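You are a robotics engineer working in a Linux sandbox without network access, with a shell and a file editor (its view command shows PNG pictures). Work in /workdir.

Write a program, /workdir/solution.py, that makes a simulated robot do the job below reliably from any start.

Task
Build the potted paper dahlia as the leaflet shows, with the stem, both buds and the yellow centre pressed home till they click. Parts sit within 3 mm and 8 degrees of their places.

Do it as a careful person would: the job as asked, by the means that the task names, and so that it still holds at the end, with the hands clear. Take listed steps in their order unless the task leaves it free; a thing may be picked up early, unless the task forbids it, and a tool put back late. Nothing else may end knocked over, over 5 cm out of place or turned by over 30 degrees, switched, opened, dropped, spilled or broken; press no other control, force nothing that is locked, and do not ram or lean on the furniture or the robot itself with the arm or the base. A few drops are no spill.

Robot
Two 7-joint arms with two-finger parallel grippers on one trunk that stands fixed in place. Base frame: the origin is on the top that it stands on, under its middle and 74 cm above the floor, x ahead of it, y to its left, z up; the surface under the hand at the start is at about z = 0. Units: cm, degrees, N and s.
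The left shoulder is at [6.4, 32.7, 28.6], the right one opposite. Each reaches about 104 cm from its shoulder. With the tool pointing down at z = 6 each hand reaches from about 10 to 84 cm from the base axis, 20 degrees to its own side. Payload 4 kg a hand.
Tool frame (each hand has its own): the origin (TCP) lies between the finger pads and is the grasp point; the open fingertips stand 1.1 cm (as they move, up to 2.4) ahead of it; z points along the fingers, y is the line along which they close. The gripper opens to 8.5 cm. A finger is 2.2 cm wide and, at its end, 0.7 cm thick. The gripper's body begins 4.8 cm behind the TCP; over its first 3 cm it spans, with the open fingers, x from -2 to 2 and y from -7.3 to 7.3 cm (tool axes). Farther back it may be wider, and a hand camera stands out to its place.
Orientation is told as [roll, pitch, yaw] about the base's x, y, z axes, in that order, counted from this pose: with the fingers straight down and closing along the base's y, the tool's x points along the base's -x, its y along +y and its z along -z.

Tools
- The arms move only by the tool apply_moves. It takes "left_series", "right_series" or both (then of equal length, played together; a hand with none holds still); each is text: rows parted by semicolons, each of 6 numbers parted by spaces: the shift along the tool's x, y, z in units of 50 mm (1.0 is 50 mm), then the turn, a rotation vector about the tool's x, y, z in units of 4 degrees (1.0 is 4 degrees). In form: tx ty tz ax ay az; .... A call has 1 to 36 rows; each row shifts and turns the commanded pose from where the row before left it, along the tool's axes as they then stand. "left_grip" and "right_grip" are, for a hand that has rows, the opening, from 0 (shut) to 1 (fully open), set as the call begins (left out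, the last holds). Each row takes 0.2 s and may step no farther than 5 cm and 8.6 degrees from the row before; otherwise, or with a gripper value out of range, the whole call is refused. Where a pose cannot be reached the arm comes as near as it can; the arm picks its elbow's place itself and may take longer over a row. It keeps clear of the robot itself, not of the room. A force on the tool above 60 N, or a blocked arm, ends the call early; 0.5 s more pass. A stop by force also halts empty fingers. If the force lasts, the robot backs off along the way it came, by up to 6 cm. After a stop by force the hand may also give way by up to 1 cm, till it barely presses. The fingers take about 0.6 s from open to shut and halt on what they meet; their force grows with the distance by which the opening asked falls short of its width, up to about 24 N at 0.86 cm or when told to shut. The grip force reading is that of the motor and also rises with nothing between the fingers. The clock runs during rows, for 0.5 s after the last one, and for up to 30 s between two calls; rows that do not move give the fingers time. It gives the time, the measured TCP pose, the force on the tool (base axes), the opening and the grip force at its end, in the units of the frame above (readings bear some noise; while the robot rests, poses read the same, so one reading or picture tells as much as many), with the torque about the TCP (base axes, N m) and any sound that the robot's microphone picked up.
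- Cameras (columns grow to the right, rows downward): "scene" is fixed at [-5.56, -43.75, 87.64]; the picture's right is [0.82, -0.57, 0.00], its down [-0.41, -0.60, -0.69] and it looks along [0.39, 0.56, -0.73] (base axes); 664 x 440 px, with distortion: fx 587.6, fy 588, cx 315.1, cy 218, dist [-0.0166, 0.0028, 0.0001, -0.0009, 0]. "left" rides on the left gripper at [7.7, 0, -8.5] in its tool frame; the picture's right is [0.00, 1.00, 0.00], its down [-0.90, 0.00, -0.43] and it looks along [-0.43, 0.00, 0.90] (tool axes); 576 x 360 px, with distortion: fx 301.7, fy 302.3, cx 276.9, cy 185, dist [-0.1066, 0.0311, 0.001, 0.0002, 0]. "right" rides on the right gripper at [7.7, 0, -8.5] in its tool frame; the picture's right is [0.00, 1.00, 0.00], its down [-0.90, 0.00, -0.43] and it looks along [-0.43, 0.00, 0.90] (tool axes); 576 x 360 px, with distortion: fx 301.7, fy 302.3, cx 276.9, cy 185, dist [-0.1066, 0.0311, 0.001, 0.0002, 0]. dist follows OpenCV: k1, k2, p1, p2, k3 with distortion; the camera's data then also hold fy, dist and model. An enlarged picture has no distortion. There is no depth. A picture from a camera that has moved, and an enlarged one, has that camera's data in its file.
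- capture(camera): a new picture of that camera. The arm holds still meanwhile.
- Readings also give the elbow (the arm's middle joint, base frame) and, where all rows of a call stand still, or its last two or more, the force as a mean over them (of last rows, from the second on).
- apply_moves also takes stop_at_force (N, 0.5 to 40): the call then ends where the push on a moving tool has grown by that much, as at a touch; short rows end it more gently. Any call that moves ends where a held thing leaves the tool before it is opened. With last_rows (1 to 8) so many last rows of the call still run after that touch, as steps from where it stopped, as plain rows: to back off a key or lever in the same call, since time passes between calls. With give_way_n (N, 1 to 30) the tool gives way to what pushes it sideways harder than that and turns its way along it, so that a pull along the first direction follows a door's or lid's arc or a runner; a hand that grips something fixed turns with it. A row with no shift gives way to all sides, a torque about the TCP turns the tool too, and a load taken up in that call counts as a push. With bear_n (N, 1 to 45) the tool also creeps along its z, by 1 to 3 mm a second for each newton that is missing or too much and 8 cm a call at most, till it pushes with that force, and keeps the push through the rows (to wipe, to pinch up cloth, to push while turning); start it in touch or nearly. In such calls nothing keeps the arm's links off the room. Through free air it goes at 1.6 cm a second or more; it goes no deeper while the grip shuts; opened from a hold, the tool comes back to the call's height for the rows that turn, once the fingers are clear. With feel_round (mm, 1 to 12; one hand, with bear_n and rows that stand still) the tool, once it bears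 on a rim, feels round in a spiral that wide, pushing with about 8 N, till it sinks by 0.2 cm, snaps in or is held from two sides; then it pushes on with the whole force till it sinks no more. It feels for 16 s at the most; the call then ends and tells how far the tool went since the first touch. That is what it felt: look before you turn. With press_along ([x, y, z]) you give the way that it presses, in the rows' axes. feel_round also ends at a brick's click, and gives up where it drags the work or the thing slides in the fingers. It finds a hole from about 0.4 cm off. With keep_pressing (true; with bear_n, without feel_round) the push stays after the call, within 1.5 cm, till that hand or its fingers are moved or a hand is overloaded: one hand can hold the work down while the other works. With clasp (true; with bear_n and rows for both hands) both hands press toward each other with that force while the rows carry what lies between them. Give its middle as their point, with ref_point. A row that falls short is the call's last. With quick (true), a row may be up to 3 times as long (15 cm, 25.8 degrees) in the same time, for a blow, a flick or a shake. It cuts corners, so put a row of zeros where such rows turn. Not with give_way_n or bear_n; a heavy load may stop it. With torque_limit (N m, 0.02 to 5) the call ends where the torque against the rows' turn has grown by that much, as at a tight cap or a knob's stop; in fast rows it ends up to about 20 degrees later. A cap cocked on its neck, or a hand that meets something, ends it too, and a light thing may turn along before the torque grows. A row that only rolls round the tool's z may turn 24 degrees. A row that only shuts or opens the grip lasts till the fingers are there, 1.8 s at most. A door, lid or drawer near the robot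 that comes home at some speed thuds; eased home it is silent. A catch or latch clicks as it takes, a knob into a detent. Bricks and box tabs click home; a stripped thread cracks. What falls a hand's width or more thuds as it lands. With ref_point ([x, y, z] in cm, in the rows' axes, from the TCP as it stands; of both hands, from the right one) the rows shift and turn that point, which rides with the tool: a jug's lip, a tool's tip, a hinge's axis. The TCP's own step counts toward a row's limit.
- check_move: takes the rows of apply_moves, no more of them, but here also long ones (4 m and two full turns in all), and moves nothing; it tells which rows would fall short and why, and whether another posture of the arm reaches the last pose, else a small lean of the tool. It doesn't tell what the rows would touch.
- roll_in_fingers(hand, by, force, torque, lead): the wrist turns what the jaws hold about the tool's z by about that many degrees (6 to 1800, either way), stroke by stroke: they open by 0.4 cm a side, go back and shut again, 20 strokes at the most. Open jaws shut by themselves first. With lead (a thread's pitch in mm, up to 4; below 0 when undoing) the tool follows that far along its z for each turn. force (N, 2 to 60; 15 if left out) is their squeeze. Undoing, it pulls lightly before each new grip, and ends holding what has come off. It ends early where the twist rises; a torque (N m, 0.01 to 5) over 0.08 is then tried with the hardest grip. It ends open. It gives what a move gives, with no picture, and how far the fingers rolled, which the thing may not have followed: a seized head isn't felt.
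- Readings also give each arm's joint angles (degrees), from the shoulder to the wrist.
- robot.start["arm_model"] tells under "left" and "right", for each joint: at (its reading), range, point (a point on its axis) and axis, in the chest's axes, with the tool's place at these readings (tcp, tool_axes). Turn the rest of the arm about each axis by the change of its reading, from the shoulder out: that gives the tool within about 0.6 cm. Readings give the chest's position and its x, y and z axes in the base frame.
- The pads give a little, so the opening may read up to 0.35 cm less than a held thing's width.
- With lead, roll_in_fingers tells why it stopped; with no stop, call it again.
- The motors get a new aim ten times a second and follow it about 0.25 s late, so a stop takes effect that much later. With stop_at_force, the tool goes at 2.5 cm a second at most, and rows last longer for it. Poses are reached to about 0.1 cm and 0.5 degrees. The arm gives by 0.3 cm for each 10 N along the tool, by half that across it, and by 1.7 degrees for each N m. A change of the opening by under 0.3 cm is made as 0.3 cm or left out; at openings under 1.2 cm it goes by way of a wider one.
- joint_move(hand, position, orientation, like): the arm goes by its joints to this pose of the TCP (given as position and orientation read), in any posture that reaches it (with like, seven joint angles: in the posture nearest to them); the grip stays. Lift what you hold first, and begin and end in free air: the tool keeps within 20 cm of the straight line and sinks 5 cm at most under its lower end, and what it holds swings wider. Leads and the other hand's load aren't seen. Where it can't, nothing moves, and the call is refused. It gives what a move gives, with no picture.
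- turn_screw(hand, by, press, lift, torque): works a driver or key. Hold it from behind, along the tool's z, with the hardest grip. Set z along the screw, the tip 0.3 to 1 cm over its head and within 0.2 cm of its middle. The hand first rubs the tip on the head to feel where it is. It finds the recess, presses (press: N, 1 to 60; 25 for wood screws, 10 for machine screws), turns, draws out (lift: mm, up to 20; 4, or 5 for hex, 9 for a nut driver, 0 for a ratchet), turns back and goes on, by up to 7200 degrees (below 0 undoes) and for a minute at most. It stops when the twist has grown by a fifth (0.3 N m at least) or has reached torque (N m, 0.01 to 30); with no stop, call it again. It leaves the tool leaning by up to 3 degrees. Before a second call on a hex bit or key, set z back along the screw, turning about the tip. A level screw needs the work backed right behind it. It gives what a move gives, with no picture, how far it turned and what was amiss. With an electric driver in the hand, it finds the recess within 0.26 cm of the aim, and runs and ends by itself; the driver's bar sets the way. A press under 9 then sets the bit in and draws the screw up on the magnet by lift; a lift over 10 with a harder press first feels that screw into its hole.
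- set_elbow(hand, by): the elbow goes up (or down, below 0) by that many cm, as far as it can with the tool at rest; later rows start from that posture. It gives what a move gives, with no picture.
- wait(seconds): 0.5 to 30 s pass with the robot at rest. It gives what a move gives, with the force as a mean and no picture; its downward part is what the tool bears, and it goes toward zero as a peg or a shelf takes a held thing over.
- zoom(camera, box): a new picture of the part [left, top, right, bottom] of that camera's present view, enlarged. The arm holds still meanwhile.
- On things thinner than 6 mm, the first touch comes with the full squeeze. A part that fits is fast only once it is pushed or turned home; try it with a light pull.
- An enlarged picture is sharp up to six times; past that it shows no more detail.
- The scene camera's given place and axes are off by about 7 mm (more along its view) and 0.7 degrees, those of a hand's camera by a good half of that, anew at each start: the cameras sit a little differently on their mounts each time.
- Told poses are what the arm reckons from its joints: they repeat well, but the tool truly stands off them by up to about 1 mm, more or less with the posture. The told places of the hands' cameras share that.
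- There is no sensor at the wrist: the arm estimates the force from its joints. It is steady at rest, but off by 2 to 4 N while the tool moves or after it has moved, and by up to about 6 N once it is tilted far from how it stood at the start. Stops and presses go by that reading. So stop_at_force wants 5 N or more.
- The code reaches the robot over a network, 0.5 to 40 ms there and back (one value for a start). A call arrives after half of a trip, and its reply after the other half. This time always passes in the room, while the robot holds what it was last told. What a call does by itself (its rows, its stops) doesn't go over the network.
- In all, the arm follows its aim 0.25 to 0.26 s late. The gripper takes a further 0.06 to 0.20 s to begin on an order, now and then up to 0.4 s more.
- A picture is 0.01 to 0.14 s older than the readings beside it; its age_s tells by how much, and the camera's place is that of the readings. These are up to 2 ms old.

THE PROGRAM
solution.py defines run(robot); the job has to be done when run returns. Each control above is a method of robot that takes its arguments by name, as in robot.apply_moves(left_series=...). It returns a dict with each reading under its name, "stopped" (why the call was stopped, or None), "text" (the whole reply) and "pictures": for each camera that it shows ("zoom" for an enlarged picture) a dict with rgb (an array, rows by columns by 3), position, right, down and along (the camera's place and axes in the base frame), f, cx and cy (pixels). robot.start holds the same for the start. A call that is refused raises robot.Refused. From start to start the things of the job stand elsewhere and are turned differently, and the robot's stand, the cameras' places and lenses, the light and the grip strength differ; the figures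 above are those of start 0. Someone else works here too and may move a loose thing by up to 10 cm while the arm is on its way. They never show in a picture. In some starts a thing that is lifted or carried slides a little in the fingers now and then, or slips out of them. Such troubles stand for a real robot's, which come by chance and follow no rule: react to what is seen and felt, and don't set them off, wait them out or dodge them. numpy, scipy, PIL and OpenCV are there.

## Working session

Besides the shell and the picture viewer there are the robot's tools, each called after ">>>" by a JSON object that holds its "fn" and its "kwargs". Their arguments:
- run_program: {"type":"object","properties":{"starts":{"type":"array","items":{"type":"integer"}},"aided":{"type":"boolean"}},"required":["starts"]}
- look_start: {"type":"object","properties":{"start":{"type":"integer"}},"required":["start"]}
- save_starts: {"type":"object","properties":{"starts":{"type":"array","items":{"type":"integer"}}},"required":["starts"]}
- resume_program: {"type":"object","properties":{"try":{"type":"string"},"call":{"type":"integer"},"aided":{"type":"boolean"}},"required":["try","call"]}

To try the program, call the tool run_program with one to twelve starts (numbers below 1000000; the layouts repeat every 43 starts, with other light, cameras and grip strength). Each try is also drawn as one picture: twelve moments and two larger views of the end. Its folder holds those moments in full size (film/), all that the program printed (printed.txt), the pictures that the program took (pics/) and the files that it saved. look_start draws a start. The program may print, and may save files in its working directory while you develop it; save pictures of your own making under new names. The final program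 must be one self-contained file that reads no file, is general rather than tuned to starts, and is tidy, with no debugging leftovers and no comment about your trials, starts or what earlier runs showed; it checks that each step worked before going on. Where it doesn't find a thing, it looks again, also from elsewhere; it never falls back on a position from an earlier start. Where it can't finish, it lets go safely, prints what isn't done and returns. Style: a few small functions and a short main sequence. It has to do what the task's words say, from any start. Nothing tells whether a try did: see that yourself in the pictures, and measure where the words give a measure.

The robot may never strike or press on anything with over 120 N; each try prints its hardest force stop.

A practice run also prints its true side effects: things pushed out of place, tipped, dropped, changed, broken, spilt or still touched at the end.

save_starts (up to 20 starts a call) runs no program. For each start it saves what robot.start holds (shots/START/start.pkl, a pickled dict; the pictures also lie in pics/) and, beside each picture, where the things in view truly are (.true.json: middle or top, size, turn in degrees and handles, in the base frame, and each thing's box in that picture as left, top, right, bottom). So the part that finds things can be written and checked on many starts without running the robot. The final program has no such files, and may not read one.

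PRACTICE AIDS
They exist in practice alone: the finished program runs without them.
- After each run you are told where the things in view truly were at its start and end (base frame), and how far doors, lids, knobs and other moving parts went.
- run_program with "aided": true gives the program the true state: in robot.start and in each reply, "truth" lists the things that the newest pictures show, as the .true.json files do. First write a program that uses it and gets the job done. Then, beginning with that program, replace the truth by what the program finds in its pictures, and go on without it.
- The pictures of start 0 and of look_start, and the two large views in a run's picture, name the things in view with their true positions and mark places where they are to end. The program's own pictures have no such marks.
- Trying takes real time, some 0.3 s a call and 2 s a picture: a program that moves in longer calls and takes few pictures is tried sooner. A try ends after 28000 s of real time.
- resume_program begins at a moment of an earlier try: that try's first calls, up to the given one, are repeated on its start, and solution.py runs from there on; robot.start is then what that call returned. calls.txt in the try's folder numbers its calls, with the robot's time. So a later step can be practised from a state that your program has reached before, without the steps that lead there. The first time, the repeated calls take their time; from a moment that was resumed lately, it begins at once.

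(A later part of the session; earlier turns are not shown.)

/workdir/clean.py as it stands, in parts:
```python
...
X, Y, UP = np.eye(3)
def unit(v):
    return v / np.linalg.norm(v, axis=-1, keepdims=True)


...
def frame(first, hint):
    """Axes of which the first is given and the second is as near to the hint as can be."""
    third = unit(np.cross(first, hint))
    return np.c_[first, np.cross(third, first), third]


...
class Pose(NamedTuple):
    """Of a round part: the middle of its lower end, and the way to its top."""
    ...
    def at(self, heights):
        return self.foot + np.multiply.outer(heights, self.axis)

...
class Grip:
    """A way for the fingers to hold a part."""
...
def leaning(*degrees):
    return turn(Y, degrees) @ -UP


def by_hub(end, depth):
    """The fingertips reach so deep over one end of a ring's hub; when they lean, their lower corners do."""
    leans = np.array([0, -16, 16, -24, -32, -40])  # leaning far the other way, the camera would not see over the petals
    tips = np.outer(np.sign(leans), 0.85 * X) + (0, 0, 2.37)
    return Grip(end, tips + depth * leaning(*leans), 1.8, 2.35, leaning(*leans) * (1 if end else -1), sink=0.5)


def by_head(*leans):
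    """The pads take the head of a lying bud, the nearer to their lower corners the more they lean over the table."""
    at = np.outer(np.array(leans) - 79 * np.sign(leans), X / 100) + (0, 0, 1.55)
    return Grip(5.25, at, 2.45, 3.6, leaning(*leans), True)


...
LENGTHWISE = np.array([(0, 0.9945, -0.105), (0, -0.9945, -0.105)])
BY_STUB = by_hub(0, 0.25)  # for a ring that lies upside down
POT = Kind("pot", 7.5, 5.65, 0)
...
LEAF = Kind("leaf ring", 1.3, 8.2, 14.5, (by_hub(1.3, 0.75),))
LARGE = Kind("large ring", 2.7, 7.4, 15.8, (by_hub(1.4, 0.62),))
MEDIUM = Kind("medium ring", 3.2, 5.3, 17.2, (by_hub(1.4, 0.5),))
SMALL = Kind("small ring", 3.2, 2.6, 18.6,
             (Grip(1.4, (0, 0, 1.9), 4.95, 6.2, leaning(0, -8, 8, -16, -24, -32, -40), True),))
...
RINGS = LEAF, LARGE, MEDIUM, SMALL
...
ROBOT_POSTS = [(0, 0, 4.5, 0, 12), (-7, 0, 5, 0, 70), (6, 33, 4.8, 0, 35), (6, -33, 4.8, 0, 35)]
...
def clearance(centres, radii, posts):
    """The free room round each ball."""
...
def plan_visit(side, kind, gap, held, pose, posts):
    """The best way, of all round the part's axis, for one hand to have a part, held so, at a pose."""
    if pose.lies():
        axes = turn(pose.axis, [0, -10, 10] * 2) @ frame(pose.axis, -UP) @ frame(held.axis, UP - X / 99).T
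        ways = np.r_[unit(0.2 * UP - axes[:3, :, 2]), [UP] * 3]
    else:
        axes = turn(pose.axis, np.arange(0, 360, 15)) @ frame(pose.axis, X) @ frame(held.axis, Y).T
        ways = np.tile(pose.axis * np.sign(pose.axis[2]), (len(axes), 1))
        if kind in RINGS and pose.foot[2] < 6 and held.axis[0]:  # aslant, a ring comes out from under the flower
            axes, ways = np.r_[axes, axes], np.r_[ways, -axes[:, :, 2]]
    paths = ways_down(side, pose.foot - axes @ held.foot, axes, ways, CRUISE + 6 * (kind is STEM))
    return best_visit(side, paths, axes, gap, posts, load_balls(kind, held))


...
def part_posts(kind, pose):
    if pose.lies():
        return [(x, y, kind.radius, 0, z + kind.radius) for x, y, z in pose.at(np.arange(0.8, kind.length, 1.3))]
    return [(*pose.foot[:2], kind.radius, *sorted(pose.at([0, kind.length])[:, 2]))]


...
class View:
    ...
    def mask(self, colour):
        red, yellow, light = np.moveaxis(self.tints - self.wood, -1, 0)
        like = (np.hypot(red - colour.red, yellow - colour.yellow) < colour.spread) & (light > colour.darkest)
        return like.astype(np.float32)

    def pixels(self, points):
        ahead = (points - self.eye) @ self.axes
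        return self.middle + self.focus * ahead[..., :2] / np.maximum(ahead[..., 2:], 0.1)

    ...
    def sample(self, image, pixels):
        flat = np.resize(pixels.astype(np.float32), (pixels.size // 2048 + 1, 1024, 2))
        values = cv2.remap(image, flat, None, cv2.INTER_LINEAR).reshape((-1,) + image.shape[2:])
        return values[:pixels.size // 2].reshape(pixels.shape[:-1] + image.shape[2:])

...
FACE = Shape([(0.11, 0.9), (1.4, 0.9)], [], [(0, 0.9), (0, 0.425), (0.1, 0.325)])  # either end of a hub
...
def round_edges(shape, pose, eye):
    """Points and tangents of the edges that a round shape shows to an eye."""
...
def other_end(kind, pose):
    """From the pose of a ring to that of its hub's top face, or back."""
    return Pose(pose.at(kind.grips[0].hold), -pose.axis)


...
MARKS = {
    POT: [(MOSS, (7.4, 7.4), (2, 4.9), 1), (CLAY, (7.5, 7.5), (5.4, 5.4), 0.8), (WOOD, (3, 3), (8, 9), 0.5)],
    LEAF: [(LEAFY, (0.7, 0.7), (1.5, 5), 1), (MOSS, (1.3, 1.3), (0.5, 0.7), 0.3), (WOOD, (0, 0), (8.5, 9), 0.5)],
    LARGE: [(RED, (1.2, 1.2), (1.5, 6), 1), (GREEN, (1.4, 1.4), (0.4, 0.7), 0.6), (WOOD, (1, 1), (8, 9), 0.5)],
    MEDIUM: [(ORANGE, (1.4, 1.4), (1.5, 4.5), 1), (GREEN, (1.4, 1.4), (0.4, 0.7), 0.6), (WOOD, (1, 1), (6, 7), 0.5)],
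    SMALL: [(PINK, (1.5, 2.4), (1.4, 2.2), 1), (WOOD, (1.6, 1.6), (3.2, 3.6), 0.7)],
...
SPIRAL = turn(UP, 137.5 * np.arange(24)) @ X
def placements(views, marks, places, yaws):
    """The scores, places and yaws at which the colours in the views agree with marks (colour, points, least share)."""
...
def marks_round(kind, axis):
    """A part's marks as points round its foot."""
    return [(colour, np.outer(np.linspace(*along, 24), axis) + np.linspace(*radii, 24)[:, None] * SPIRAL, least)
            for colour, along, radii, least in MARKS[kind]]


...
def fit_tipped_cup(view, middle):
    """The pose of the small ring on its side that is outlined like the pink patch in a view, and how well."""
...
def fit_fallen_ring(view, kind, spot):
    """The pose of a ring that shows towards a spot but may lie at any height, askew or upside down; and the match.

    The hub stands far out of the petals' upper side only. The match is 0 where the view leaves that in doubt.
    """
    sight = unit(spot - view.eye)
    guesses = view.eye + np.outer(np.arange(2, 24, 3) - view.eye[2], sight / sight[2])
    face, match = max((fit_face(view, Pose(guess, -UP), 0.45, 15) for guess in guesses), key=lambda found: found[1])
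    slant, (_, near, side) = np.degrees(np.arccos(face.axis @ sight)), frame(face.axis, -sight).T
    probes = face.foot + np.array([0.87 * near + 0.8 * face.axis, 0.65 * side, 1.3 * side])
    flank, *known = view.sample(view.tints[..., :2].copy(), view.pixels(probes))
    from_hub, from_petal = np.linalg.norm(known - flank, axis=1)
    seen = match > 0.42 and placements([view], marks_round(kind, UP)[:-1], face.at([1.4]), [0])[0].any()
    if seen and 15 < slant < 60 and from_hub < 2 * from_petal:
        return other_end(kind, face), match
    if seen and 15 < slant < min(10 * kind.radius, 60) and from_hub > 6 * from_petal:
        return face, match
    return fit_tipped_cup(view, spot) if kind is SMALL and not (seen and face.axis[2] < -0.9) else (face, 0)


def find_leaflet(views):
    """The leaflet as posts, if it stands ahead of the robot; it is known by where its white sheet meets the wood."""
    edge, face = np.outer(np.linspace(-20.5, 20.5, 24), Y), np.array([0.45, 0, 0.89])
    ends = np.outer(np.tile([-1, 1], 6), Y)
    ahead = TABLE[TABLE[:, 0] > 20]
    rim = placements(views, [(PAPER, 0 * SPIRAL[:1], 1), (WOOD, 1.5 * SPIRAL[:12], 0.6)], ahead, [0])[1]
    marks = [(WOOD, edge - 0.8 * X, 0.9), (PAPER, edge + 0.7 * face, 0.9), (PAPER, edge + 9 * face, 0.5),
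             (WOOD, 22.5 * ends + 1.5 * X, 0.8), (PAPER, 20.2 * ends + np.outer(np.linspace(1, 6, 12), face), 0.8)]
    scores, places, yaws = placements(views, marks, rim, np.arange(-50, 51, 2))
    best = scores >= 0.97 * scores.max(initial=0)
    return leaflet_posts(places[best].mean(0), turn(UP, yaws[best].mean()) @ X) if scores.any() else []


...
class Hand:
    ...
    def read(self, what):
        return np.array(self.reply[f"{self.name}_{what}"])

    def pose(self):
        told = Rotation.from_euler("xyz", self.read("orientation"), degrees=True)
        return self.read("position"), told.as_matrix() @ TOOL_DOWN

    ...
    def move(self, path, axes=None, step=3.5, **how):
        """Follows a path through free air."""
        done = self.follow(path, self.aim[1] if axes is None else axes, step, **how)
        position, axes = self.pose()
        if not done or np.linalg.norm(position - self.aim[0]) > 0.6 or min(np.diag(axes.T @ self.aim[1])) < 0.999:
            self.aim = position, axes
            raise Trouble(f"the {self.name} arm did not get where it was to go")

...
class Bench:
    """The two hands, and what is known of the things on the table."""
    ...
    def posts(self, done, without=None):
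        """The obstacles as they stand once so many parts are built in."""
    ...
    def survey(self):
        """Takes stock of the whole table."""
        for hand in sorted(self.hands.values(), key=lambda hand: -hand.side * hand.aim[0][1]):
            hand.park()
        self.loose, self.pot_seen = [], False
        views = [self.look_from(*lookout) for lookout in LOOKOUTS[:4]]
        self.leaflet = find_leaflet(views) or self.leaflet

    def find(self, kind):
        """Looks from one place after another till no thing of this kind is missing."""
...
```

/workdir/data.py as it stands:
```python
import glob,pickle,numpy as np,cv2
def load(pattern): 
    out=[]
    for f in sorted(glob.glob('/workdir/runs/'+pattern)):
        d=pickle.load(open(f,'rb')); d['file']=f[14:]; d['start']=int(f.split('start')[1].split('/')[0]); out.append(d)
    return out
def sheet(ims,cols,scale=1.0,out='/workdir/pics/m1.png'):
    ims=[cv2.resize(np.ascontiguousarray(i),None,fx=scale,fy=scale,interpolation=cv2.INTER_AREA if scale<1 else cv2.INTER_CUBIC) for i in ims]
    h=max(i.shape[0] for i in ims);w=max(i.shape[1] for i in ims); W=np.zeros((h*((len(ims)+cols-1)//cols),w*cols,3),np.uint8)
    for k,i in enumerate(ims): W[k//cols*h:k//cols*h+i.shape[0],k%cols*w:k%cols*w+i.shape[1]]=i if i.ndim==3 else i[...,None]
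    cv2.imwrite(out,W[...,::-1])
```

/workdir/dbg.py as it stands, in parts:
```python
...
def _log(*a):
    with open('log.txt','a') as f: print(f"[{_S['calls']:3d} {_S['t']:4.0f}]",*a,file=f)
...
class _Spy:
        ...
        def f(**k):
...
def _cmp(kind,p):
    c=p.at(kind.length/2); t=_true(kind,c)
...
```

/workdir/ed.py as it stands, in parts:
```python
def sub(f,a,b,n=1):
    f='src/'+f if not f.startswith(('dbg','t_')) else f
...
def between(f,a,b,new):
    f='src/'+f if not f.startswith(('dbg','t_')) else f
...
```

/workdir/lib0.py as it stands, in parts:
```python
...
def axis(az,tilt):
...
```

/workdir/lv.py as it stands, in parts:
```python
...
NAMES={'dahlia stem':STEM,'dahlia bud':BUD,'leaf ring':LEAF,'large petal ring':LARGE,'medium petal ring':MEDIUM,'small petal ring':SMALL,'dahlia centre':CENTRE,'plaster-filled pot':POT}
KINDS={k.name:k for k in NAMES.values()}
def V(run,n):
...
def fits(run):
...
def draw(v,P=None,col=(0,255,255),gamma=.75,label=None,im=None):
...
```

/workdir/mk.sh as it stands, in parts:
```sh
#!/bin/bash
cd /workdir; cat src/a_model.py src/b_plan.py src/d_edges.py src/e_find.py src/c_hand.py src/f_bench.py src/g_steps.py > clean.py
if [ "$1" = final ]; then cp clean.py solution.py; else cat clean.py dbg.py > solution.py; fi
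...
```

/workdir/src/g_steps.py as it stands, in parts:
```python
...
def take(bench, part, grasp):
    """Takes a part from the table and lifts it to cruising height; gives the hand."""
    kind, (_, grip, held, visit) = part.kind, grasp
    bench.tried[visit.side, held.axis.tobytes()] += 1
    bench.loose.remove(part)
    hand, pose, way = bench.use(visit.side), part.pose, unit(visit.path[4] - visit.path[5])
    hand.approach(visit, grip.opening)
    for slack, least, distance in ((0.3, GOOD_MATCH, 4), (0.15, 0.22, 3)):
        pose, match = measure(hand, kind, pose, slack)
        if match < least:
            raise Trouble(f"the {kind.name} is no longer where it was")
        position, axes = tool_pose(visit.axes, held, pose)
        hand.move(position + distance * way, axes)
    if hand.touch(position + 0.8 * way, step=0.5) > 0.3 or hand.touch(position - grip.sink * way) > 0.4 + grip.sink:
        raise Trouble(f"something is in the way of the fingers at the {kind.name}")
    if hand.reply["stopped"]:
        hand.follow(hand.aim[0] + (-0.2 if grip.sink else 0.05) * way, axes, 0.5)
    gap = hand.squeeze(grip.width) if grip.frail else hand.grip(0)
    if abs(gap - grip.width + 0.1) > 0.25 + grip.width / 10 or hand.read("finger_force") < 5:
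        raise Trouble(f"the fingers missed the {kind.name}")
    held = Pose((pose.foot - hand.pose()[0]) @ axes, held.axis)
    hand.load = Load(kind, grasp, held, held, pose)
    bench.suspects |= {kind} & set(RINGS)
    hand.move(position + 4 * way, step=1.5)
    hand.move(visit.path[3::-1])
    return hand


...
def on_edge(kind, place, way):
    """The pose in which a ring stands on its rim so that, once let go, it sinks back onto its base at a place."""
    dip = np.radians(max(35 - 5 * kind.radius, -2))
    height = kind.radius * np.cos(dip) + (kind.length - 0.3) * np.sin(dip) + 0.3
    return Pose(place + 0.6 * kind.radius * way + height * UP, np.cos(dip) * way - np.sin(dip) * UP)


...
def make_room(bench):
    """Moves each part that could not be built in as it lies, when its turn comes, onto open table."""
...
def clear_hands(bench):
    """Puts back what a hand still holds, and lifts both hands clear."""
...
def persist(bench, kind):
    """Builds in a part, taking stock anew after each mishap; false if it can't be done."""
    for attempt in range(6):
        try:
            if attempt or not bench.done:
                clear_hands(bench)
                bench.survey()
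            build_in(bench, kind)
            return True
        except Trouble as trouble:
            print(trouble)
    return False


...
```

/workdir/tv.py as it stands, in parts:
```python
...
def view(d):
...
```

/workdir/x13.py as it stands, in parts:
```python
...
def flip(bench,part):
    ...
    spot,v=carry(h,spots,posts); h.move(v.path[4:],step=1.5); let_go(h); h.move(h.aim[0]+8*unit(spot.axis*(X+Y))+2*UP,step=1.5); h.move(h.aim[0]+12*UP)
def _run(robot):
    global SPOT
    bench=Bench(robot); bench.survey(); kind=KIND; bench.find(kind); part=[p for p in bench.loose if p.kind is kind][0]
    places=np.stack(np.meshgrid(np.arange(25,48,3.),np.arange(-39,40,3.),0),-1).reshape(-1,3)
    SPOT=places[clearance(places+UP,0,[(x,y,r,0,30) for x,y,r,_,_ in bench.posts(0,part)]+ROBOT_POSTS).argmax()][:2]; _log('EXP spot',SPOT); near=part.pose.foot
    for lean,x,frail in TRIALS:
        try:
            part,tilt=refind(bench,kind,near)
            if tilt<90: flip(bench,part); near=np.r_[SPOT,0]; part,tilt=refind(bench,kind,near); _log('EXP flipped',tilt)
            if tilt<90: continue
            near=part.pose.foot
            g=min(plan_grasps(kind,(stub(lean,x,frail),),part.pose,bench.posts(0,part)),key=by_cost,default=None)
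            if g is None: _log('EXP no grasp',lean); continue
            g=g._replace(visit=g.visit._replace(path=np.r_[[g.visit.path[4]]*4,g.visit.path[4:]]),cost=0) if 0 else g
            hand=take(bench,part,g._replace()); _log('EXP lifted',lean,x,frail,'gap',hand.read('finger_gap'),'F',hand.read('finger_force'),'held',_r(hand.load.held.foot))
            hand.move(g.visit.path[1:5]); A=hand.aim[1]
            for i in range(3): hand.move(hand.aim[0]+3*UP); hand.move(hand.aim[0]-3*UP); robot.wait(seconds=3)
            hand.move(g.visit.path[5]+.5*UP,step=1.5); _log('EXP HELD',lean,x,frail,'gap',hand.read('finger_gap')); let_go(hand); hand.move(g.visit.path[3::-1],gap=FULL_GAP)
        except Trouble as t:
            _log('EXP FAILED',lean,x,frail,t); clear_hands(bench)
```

```bash
cd /workdir && cat > t39.py <<'E'
from lv import *
import re
def probe(run,n,kind):
    v=V(run,n); F=[f for f in fits(run) if n in f['views']]; f=max(F,key=lambda f:f['match']); face=Pose(*f['pose']); match=f['match']
    sight=unit(face.foot-v.eye); slant,(_,near,side)=np.degrees(np.arccos(face.axis@sight)),frame(face.axis,-sight).T
    probes=face.foot+np.array([0.87*near+0.8*face.axis,0.65*side,1.3*side])
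    flank,*known=v.sample(v.tints[...,:2].copy(),v.pixels(probes)); a,b=np.linalg.norm(known-flank,axis=1)
    col=placements([v],marks_round(kind,UP)[:-1],face.at([1.4]),[0])[0]
    return v,face,probes,f'{run[4:]} v{n} {kind.name} q {match:.2f} slant {slant:.0f} hub {a:.2f} petal {b:.2f} colour {col}'
if __name__=='__main__':
  ims=[]
  for run,ns,kind in (('050_start1',(66,73,79,82,85,89,91),LEAF),('050_start22',(95,),LEAF),('050_start22',(140,151),LARGE),('050_start6',(96,101),MEDIUM)):
    for n in ns:
        v,face,probes,s=probe(run,n,kind); print(s); im=draw(v,round_edges(FACE,face,v.eye)[0],label=f'{run[4:]} {n}'); ims.append(draw(v,probes,(255,0,255),im=im))
  sheet(ims,4,.6)
E
python t39.py
```

```text
start1 v66 leaf ring q 0.49 slant 13 hub 0.49 petal 0.15 colour [0.57725692]
start1 v73 leaf ring q 0.49 slant 12 hub 0.44 petal 0.10 colour []
start1 v79 leaf ring q 0.48 slant 9 hub 0.44 petal 0.06 colour [0.5719672]
start1 v82 leaf ring q 0.49 slant 9 hub 0.44 petal 0.07 colour []
start1 v85 leaf ring q 0.45 slant 41 hub 0.45 petal 0.10 colour []
start1 v89 leaf ring q 0.46 slant 17 hub 0.36 petal 0.04 colour []
start1 v91 leaf ring q 0.45 slant 34 hub 0.41 petal 0.09 colour [1.03578491]
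start22 v95 leaf ring q 0.48 slant 20 hub 0.43 petal 0.09 colour [0.97547043]
start22 v140 large ring q 0.60 slant 11 hub 1.56 petal 0.16 colour [0.95265149]
start22 v151 large ring q 0.60 slant 11 hub 1.59 petal 0.06 colour [0.95265149]
start6 v96 medium ring q 0.56 slant 17 hub 0.72 petal 0.22 colour [0.8263021]
start6 v101 medium ring q 0.25 slant 17 hub 0.70 petal 0.18 colour [0.67709113]
```

View /workdir/pics/m1.png

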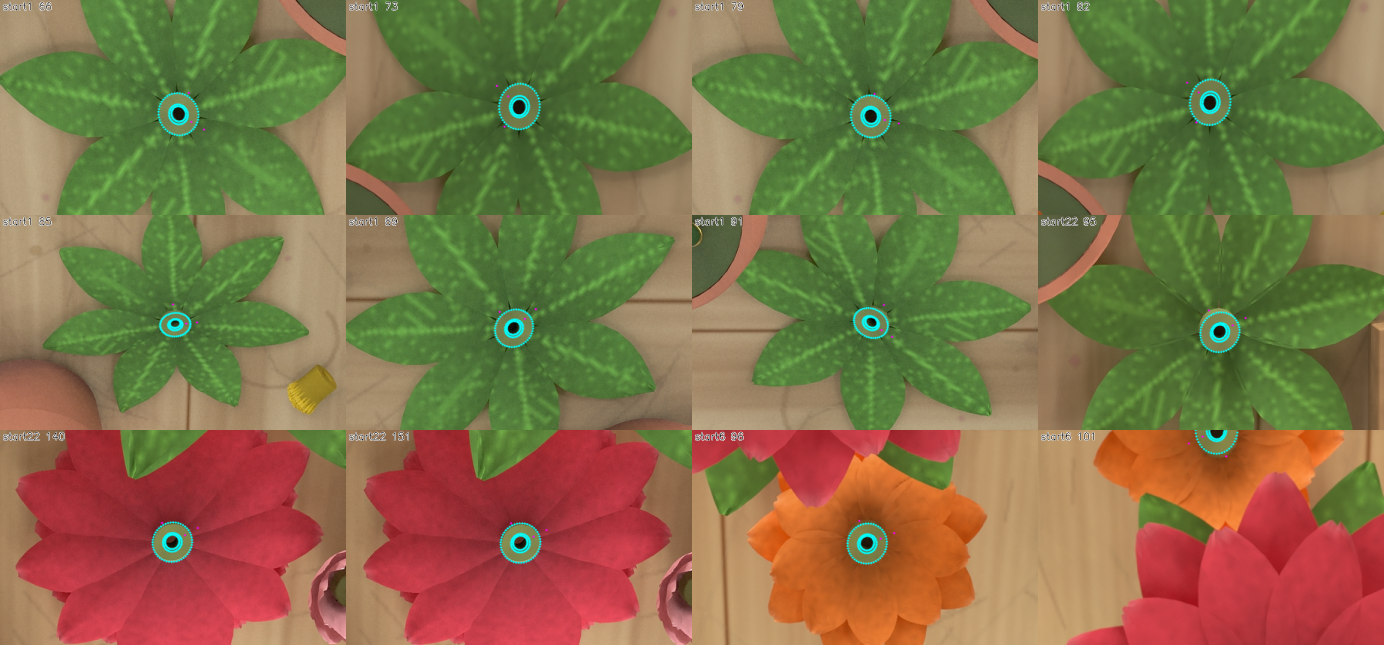

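```bash
cd /workdir && cat > t40.py <<'E'
from lv import *
import re
rows=[]
for run in sorted(glob.glob('runs/050_*'))+['runs/053_start26','runs/054_start26']:
    run=run[5:]; FF=fits(run); seen=set()
    for l in open(f'runs/{run}/log.txt'):
        m=re.search(r'fallen v(\d+) ([a-z ]+) q',l)
        if not m: continue
        n,kind=int(m[1]),KINDS[m[2]]; F=[f for f in FF if n in f['views']]; f=max(F,key=lambda f:f['match']); face=Pose(*f['pose']); match=f['match']
        if match<.38: continue
        v=V(run,n); T=[t for t in v.truth if NAMES.get(t['name']) is kind] if hasattr(v,'truth') else [t for t in v.d['truth'] if NAMES.get(t['name']) is kind]
        key=(kind.name,*np.round(v.eye),*np.round(face.foot/2))
        if key in seen: continue
        seen.add(key)
        sight=unit(face.foot-v.eye); slant,(_,near,side)=np.degrees(np.arccos(face.axis@sight)),frame(face.axis,-sight).T
        probes=face.foot+np.array([0.87*near+0.8*face.axis,0.65*side,1.3*side])
        flank,*known=v.sample(v.tints[...,:2].copy(),v.pixels(probes)); a,b=np.linalg.norm(known-flank,axis=1)
        col=placements([v],marks_round(kind,UP)[:-1],face.at([1.4]),[0])[0]
        real=bool(T) and np.linalg.norm(np.cross(T[0]['centre']-v.eye,sight))<2.2
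        rows.append((kind.name,'OTHER' if not real else 'down' if T[0]['tilt']>90 else 'up',slant,a,b,match,col.max(initial=0),run[4:],n))
pickle.dump(rows,open('verdicts.pkl','wb'))
for k in ('leaf ring','large ring','medium ring','small ring'):
    for w in ('up','down','OTHER'):
        R=sorted(r for r in rows if r[0]==k and r[1]==w and r[2]>18)
        print(k,w,' '.join(f"{r[2]:.0f}:{r[3]/r[4]:.1f}{'' if r[6] else '!'}{'' if r[5]>.42 else '?'}" for r in R))
E
python t40.py
```

```text
leaf ring up 20:4.7 28:0.8 40:0.5 48:0.1 49:0.9 49:0.2
leaf ring down 21:54.0! 27:5.5 28:15.6 30:30.1 34:4.5 35:3.8 35:51.5 36:6.7 38:15.8! 41:4.4! 45:19.3
leaf ring OTHER 90:0.8! 90:11.8! 90:1.7!
large ring up 19:0.5 29:0.1 36:0.1 40:0.2 46:0.1 90:0.4? 90:0.6 90:1.0 90:0.9
large ring down 28:38.2 28:31.0 38:47.4
large ring OTHER 
medium ring up 27:0.6 28:0.6 29:0.6 35:1.0! 36:1.6 37:0.8! 38:0.2 39:0.6 44:0.9! 47:1.4! 52:1.5! 53:1.4! 54:0.4 56:0.3 72:10.5! 72:11.2!
medium ring down 19:16.0 27:11.1 34:51.9 34:8.2 35:19.4
medium ring OTHER 
small ring up 22:0.6 23:0.6 25:1.6 28:4.5? 41:1.7! 42:3.5 45:1.4 45:3.6! 46:1.4? 90:7.7! 90:0.5! 90:8.6! 90:13.4! 90:11.7!
small ring down 
small ring OTHER 30:33.6!? 34:5.3!? 35:8.8!? 39:0.7! 90:0.5! 90:0.6! 90:0.7! 90:1.4!? 90:0.7! 90:1.3!? 90:121.6! 90:0.7! 90:0.9! 90:0.7!? 90:1.5!? 90:0.6!? 90:0.4! 90:2.7! 90:1.0! 90:0.9!? 90:4.4!? 90:0.7!? 90:0.5! 90:0.9! 90:0.4!? 90:4.0! 90:0.7!? 90:0.6!? 90:1.1! 90:0.6? 90:0.9! 90:0.9! 90:0.5!? 90:0.6? 90:0.4!? 90:2.1! 90:2.8? 90:2.3! 90:23.5? 90:1.0! 90:0.6!? 90:116.6!? 90:3.6! 90:2.7! 90:2.6!
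```

```bash
cd /workdir && cat > t41.py <<'E'
from lv import *
rows=pickle.load(open('verdicts.pkl','rb')); C={}
for k in ('leaf ring','large ring','medium ring','small ring'):
    kind=KINDS[k]
    for w in ('up','down','OTHER'):
        out=[]
        for r in sorted(r for r in rows if r[0]==k and r[1]==w and r[2]<60 and r[5]>.4):
            run,n='050_'+r[7],r[8]
            try: v=V(run,n); FF=C.setdefault(run,fits(run)); f=max([f for f in FF if n in f['views']],key=lambda f:f['match'])
            except Exception: continue
            face=Pose(*f['pose'])
            if abs(f['match']-r[5])>1e-6: continue
            around=face.foot+1.7*SPIRAL@v.axes.T
            out.append(f"{r[2]:.0f}:{v.sample(v.mask(MARKS[kind][0][0]),v.pixels(around)).mean():.2f}")
        print(k,w,*out)
E
python t41.py
```

```text
leaf ring up 6:1.00 8:1.00 11:1.00 15:1.00 18:1.00 20:1.00 28:1.00 40:1.00 48:1.00 49:1.00 49:1.00
leaf ring down 10:1.00 12:1.00 13:1.00 13:1.00 17:1.00 21:1.00 27:1.00 28:1.00 30:1.00 34:1.00 35:1.00 35:1.00 36:1.00 38:1.00 41:1.00 45:1.00
leaf ring OTHER
large ring up 12:0.73 14:1.00 18:1.00 19:1.00 29:1.00 36:1.00 40:1.00 46:1.00
large ring down 11:1.00 11:1.00 14:0.77 16:1.00 16:1.00 28:1.00 28:1.00 38:1.00
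large ring OTHER
medium ring up 6:1.00 10:1.00 16:1.00 17:1.00 27:1.00 28:1.00 29:1.00 35:1.00 36:1.00 37:1.00 38:1.00 44:1.00 47:1.00 52:1.00 53:1.00 54:1.00 56:0.96
medium ring down 19:1.00 27:1.00 34:1.00 34:1.00 35:1.00
medium ring OTHER
small ring up 22:0.71 23:0.69 25:0.74 41:0.75 42:0.92 45:0.58 45:0.50
small ring down
small ring OTHER 30:0.00 34:0.00 39:0.00
```

```bash
cd /workdir && python - <<'E'
from ed import *
between('a_model.py','def by_hub','def by_head','''def by_hub(end, depth, leans=(0, -16, 16, -24, -32, -40)):
    """The fingertips reach so deep over one end of a ring's hub; when they lean, their lower corners do."""
    tips = np.outer(np.sign(leans), 0.85 * X) + (0, 0, 2.37)
    return Grip(end, tips + depth * leaning(*leans), 1.8, 2.35, leaning(*leans) * (1 if end else -1), sink=0.5)


''')
sub('a_model.py','BY_STUB = by_hub(0, 0.25)','BY_STUB = by_hub(0, 0.25, (0, 16, 24, -24))')
sub('b_plan.py','''        ways = np.r_[unit(0.2 * UP - axes[:3, :, 2]), [UP] * 3]
''','''        ways = unit(np.r_[0.2 * UP - axes[:3, :, 2], UP - axes[:3, :, 2] * (kind in RINGS)])
''')
between('e_find.py','    probes = face.foot + np.array','def find_leaflet','''    probes = face.foot + np.array([0.87 * near + 0.8 * face.axis, 0.65 * side, 1.3 * side])
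    flank, *known = view.sample(view.tints[..., :2].copy(), view.pixels(probes))
    from_hub, from_petal = np.linalg.norm(known - flank, axis=1)
    petals = view.sample(view.mask(MARKS[kind][0][0]), view.pixels(face.foot + 1.7 * SPIRAL @ view.axes.T))
    seen = match > 0.42 and petals.mean() > 0.4
    if seen and 22 < slant < 58:
        return face if from_hub > (6 if kind is SMALL else 2.5) * from_petal else other_end(kind, face), match
    return fit_tipped_cup(view, spot) if kind is SMALL and not (seen and face.axis[2] < -0.9) else (face, 0)


''')
sub('g_steps.py','''    dip = np.radians(max(35 - 5 * kind.radius, -2))
    height = kind.radius * np.cos(dip) + (kind.length - 0.3) * np.sin(dip) + 0.3
''','''    dip = np.radians(max(25 - 4.5 * kind.radius, -6))
    height = kind.radius * np.cos(dip) + (kind.length - 0.3) * np.sin(dip) + 0.7
''')
sub('g_steps.py','''    hand.move(position + 4 * way, step=1.5)
    hand.move(visit.path[3::-1])
    return hand''','''    hand.move(position + 4 * way, step=0.2 if grip is BY_STUB else 1.5)  # a poor hold shows while the ring is low
    hand.move(visit.path[3::-1])
    return hand''')
sub('g_steps.py','''    for attempt in range(6):
        try:
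''','''    for attempt in range(10):
        bench.suspects |= {kind} & set(RINGS if attempt > 1 else ())
        try:
''')
E
./mk.sh; cat > x14.py <<'E'
# flip a ring on open table, then let the program turn it back (several times)
exec_=None
def _run(robot):
    global SPOT
    bench=Bench(robot); bench.survey()
    for kind in KINDS_:
      for rep in range(2):
        try:
            bench.find(kind); part=[p for p in bench.loose if p.kind is kind][0]
            places=np.stack(np.meshgrid(np.arange(25,48,3.),np.arange(-39,40,3.),0),-1).reshape(-1,3)
            SPOT=places[clearance(places+UP,0,[(x,y,r,0,30) for x,y,r,_,_ in bench.posts(0,part)]+ROBOT_POSTS).argmax()][:2]
            flip(bench,part)
        except (Trouble,TypeError,AttributeError,ValueError) as t: _log('EXP could not flip',t)
        for attempt in range(8):
            try:
                clear_hands(bench); bench.survey(); bench.find(kind); part=[p for p in bench.loose if p.kind is kind][0]
                _log('EXP',kind.name,'attempt',attempt,_cmp(kind,part.pose))
                if part.pose.axis[2]>0: break
                keep=bench.loose; bench.loose=[part]; bench.block=bench.block+[q for p in keep if p is not part for q in part_posts(p.kind,p.pose)]
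                make_room(bench)
            except Trouble as t: _log('EXP trouble',t)
E
python - <<'E'
s=open('/workdir/x13.py').read(); open('/workdir/x13a.py','w').write(s[:s.index('def _run')])
E
cat clean.py dbg.py x13a.py x14.py > solution.py; echo "KINDS_=(MEDIUM,LARGE,LEAF)" >> solution.py
```

```text
1239 clean.py
```

>>> {"fn": "run_program", "kwargs": {"starts": [0,2,5,7], "aided": true}}

```text
start 0: the program ran to its end; ended at 3479 s after 1998 calls; force stops 0; side effects: dahlia leaves is still touched; picture: runs/057_start0/film.png
truly, at the start (base frame, cm): plaster-filled pot middle [41.1, 15.5, 3.8], turned -81.0 degrees; leaf ring middle [14.5, 50.9, 0.7], turned 18.0 degrees; large petal ring middle [25.0, -5.3, 1.3], turned -87.0 degrees; medium petal ring middle [45.7, 30.7, 1.6], turned -83.0 degrees; small petal ring middle [29.4, 26.1, 1.6], turned 118.0 degrees; dahlia stem middle [48.8, -11.9, 8.6], turned -81.0 degrees; dahlia bud middle [17.6, 8.4, 0.8], turned -126.0 degrees; dahlia bud middle [41.4, -23.4, 0.8], turned -40.0 degrees; dahlia centre middle [53.3, 4.4, 1.0], turned -155.0 degrees; drilled block middle [48.8, -11.9, 1.4], turned -81.0 degrees; leaflet middle [68.5, 19.8, 13.3], turned -84.0 degrees; dye tub middle [74.0, -21.0, 2.7], turned -80.0 degrees; dye tub middle [72.0, -26.5, 2.7], turned -115.0 degrees
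truly, at the end (base frame, cm): plaster-filled pot middle [41.1, 15.5, 3.8], turned -81.0 degrees; leaf ring middle [16.5, 11.2, 2.0], turned -97.0 degrees; large petal ring middle [24.0, -10.8, 1.3], turned -162.0 degrees; medium petal ring middle [43.8, 35.1, 1.6], turned -77.0 degrees; small petal ring middle [29.4, 26.1, 1.6], turned 118.0 degrees; dahlia stem middle [48.8, -11.9, 8.6], turned -81.0 degrees; dahlia bud middle [15.6, 7.6, 0.8], turned 153.0 degrees; dahlia bud middle [42.3, -23.0, 0.8], turned -5.0 degrees; dahlia centre middle [53.3, 4.4, 1.0], turned -155.0 degrees; drilled block middle [48.8, -11.9, 1.4], turned -81.0 degrees

start 2: the program ran to its end; ended at 4442 s after 2738 calls; force stops 0; side effects: dahlia leaves is still touched; picture: runs/057_start2/film.png
truly, at the start (base frame, cm): plaster-filled pot middle [16.7, 15.0, 3.8], turned 77.0 degrees; leaf ring middle [23.8, 39.9, 0.7], turned -85.0 degrees; large petal ring middle [18.3, -20.1, 1.3], turned 6.0 degrees; medium petal ring middle [31.6, 8.3, 1.6], turned -11.0 degrees; small petal ring middle [39.7, 23.3, 1.6], turned 160.0 degrees; dahlia stem middle [39.1, -18.2, 8.6], turned -78.0 degrees; dahlia bud middle [30.7, -6.5, 0.8], turned -47.0 degrees; dahlia bud middle [45.5, 5.0, 0.8], turned -49.0 degrees; drilled block middle [39.1, -18.2, 1.4], turned -78.0 degrees; leaflet middle [64.1, 9.8, 13.3], turned -83.0 degrees; ribbon reel middle [58.5, 56.5, 1.1], turned -90.0 degrees; ribbon reel middle [56.5, 63.5, 1.1], turned -90.0 degrees; ribbon reel middle [51.0, 69.0, 1.1], turned -90.0 degrees; crepe fold middle [67.0, 55.0, 1.8], turned -89.0 degrees; ribbon reel middle [58.0, 70.0, 1.1], turned -90.0 degrees; crepe fold middle [67.0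, 55.0, 0.6], turned -94.0 degrees
truly, at the end (base frame, cm): plaster-filled pot middle [16.7, 15.0, 3.8], turned 77.0 degrees; leaf ring middle [44.3, -12.7, 2.2], turned -45.0 degrees; large petal ring middle [21.1, -19.3, 1.3], turned -9.0 degrees; medium petal ring middle [37.0, 6.6, 1.6], turned -51.0 degrees; small petal ring middle [39.7, 23.3, 1.6], turned 160.0 degrees; dahlia stem middle [39.1, -18.3, 8.6], turned -77.0 degrees; dahlia bud middle [30.1, -7.1, 0.8], turned -120.0 degrees; dahlia bud middle [44.1, 6.0, 0.8], turned 21.0 degrees; drilled block middle [39.1, -18.2, 1.4], turned -78.0 degrees; dye tub middle [69.0, -26.0, 2.7], turned -80.0 degrees; dye tub middle [67.0, -31.5, 2.7], turned -115.0 degrees; leaflet middle [64.7, 10.0, 13.3], turned -83.0 degrees

start 5: the program ran to its end; ended at 2854 s after 1165 calls; force stops 0; side effects: none; picture: runs/057_start5/film.png
truly, at the start (base frame, cm): plaster-filled pot middle [24.9, -17.5, 3.8], turned -10.0 degrees; leaf ring middle [32.6, -48.4, 0.7], turned -6.0 degrees; large petal ring middle [36.8, 2.7, 1.3], turned -142.0 degrees; medium petal ring middle [3.8, -46.3, 1.6], turned 112.0 degrees; small petal ring middle [17.1, -37.9, 1.6], turned 42.0 degrees; dahlia stem middle [10.2, 1.5, 8.6], turned 79.0 degrees; dahlia bud middle [11.1, -18.4, 0.8], turned 90.0 degrees; dahlia bud middle [5.2, 16.3, 0.8], turned 22.0 degrees; dahlia centre middle [1.4, -26.3, 1.0], turned -63.0 degrees
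truly, at the end (base frame, cm): plaster-filled pot middle [24.9, -17.5, 3.8], turned -10.0 degrees; leaf ring middle [50.1, -24.8, 0.7], turned 93.0 degrees; large petal ring middle [45.1, -1.2, 1.3], turned -152.0 degrees; small petal ring middle [17.1, -37.9, 1.6], turned 42.0 degrees; dahlia stem middle [10.2, 1.5, 8.6], turned 79.0 degrees; dahlia bud middle [11.1, -18.4, 0.8], turned 90.0 degrees; dahlia bud middle [5.2, 16.3, 0.8], turned 22.0 degrees; dahlia centre middle [1.4, -26.3, 1.0], turned -63.0 degrees

start 7: the program ran to its end; ended at 2980 s after 1722 calls; force stops 0; side effects: none; picture: runs/057_start7/film.png
truly, at the start (base frame, cm): plaster-filled pot middle [35.0, -1.4, 3.8], turned -63.0 degrees; leaf ring middle [24.6, 44.9, 0.7], turned -5.0 degrees; large petal ring middle [13.7, -15.1, 1.3], turned -2.0 degrees; medium petal ring middle [15.4, 16.4, 1.6], turned -166.0 degrees; small petal ring middle [37.2, 19.5, 1.6], turned 65.0 degrees; dahlia stem middle [38.8, -22.3, 8.6], turned -84.0 degrees; dahlia bud middle [48.2, -30.1, 0.8], turned 30.0 degrees; dahlia bud middle [45.6, -7.3, 0.8], turned -95.0 degrees; dahlia centre middle [21.7, 5.6, 1.0], turned 53.0 degrees; leaflet middle [66.3, 1.9, 13.3], turned -89.0 degrees; drilled block middle [38.8, -22.3, 1.4], turned -84.0 degrees
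truly, at the end (base frame, cm): plaster-filled pot middle [35.0, -1.4, 3.8], turned -63.0 degrees; leaf ring middle [26.0, 18.5, 0.7], turned -150.0 degrees; large petal ring middle [22.4, -34.2, 1.3], turned 129.0 degrees; medium petal ring middle [38.5, 24.6, 1.8], turned -123.0 degrees; small petal ring middle [37.0, 18.9, 1.6], turned 56.0 degrees; dahlia stem middle [38.8, -22.3, 8.6], turned -84.0 degrees; dahlia bud middle [48.2, -30.1, 0.8], turned 30.0 degrees; dahlia bud middle [45.6, -7.3, 0.8], turned -95.0 degrees; dahlia centre middle [21.7, 5.6, 1.0], turned 53.0 degrees; drilled block middle [38.8, -22.3, 1.4], turned -84.0 degrees
```

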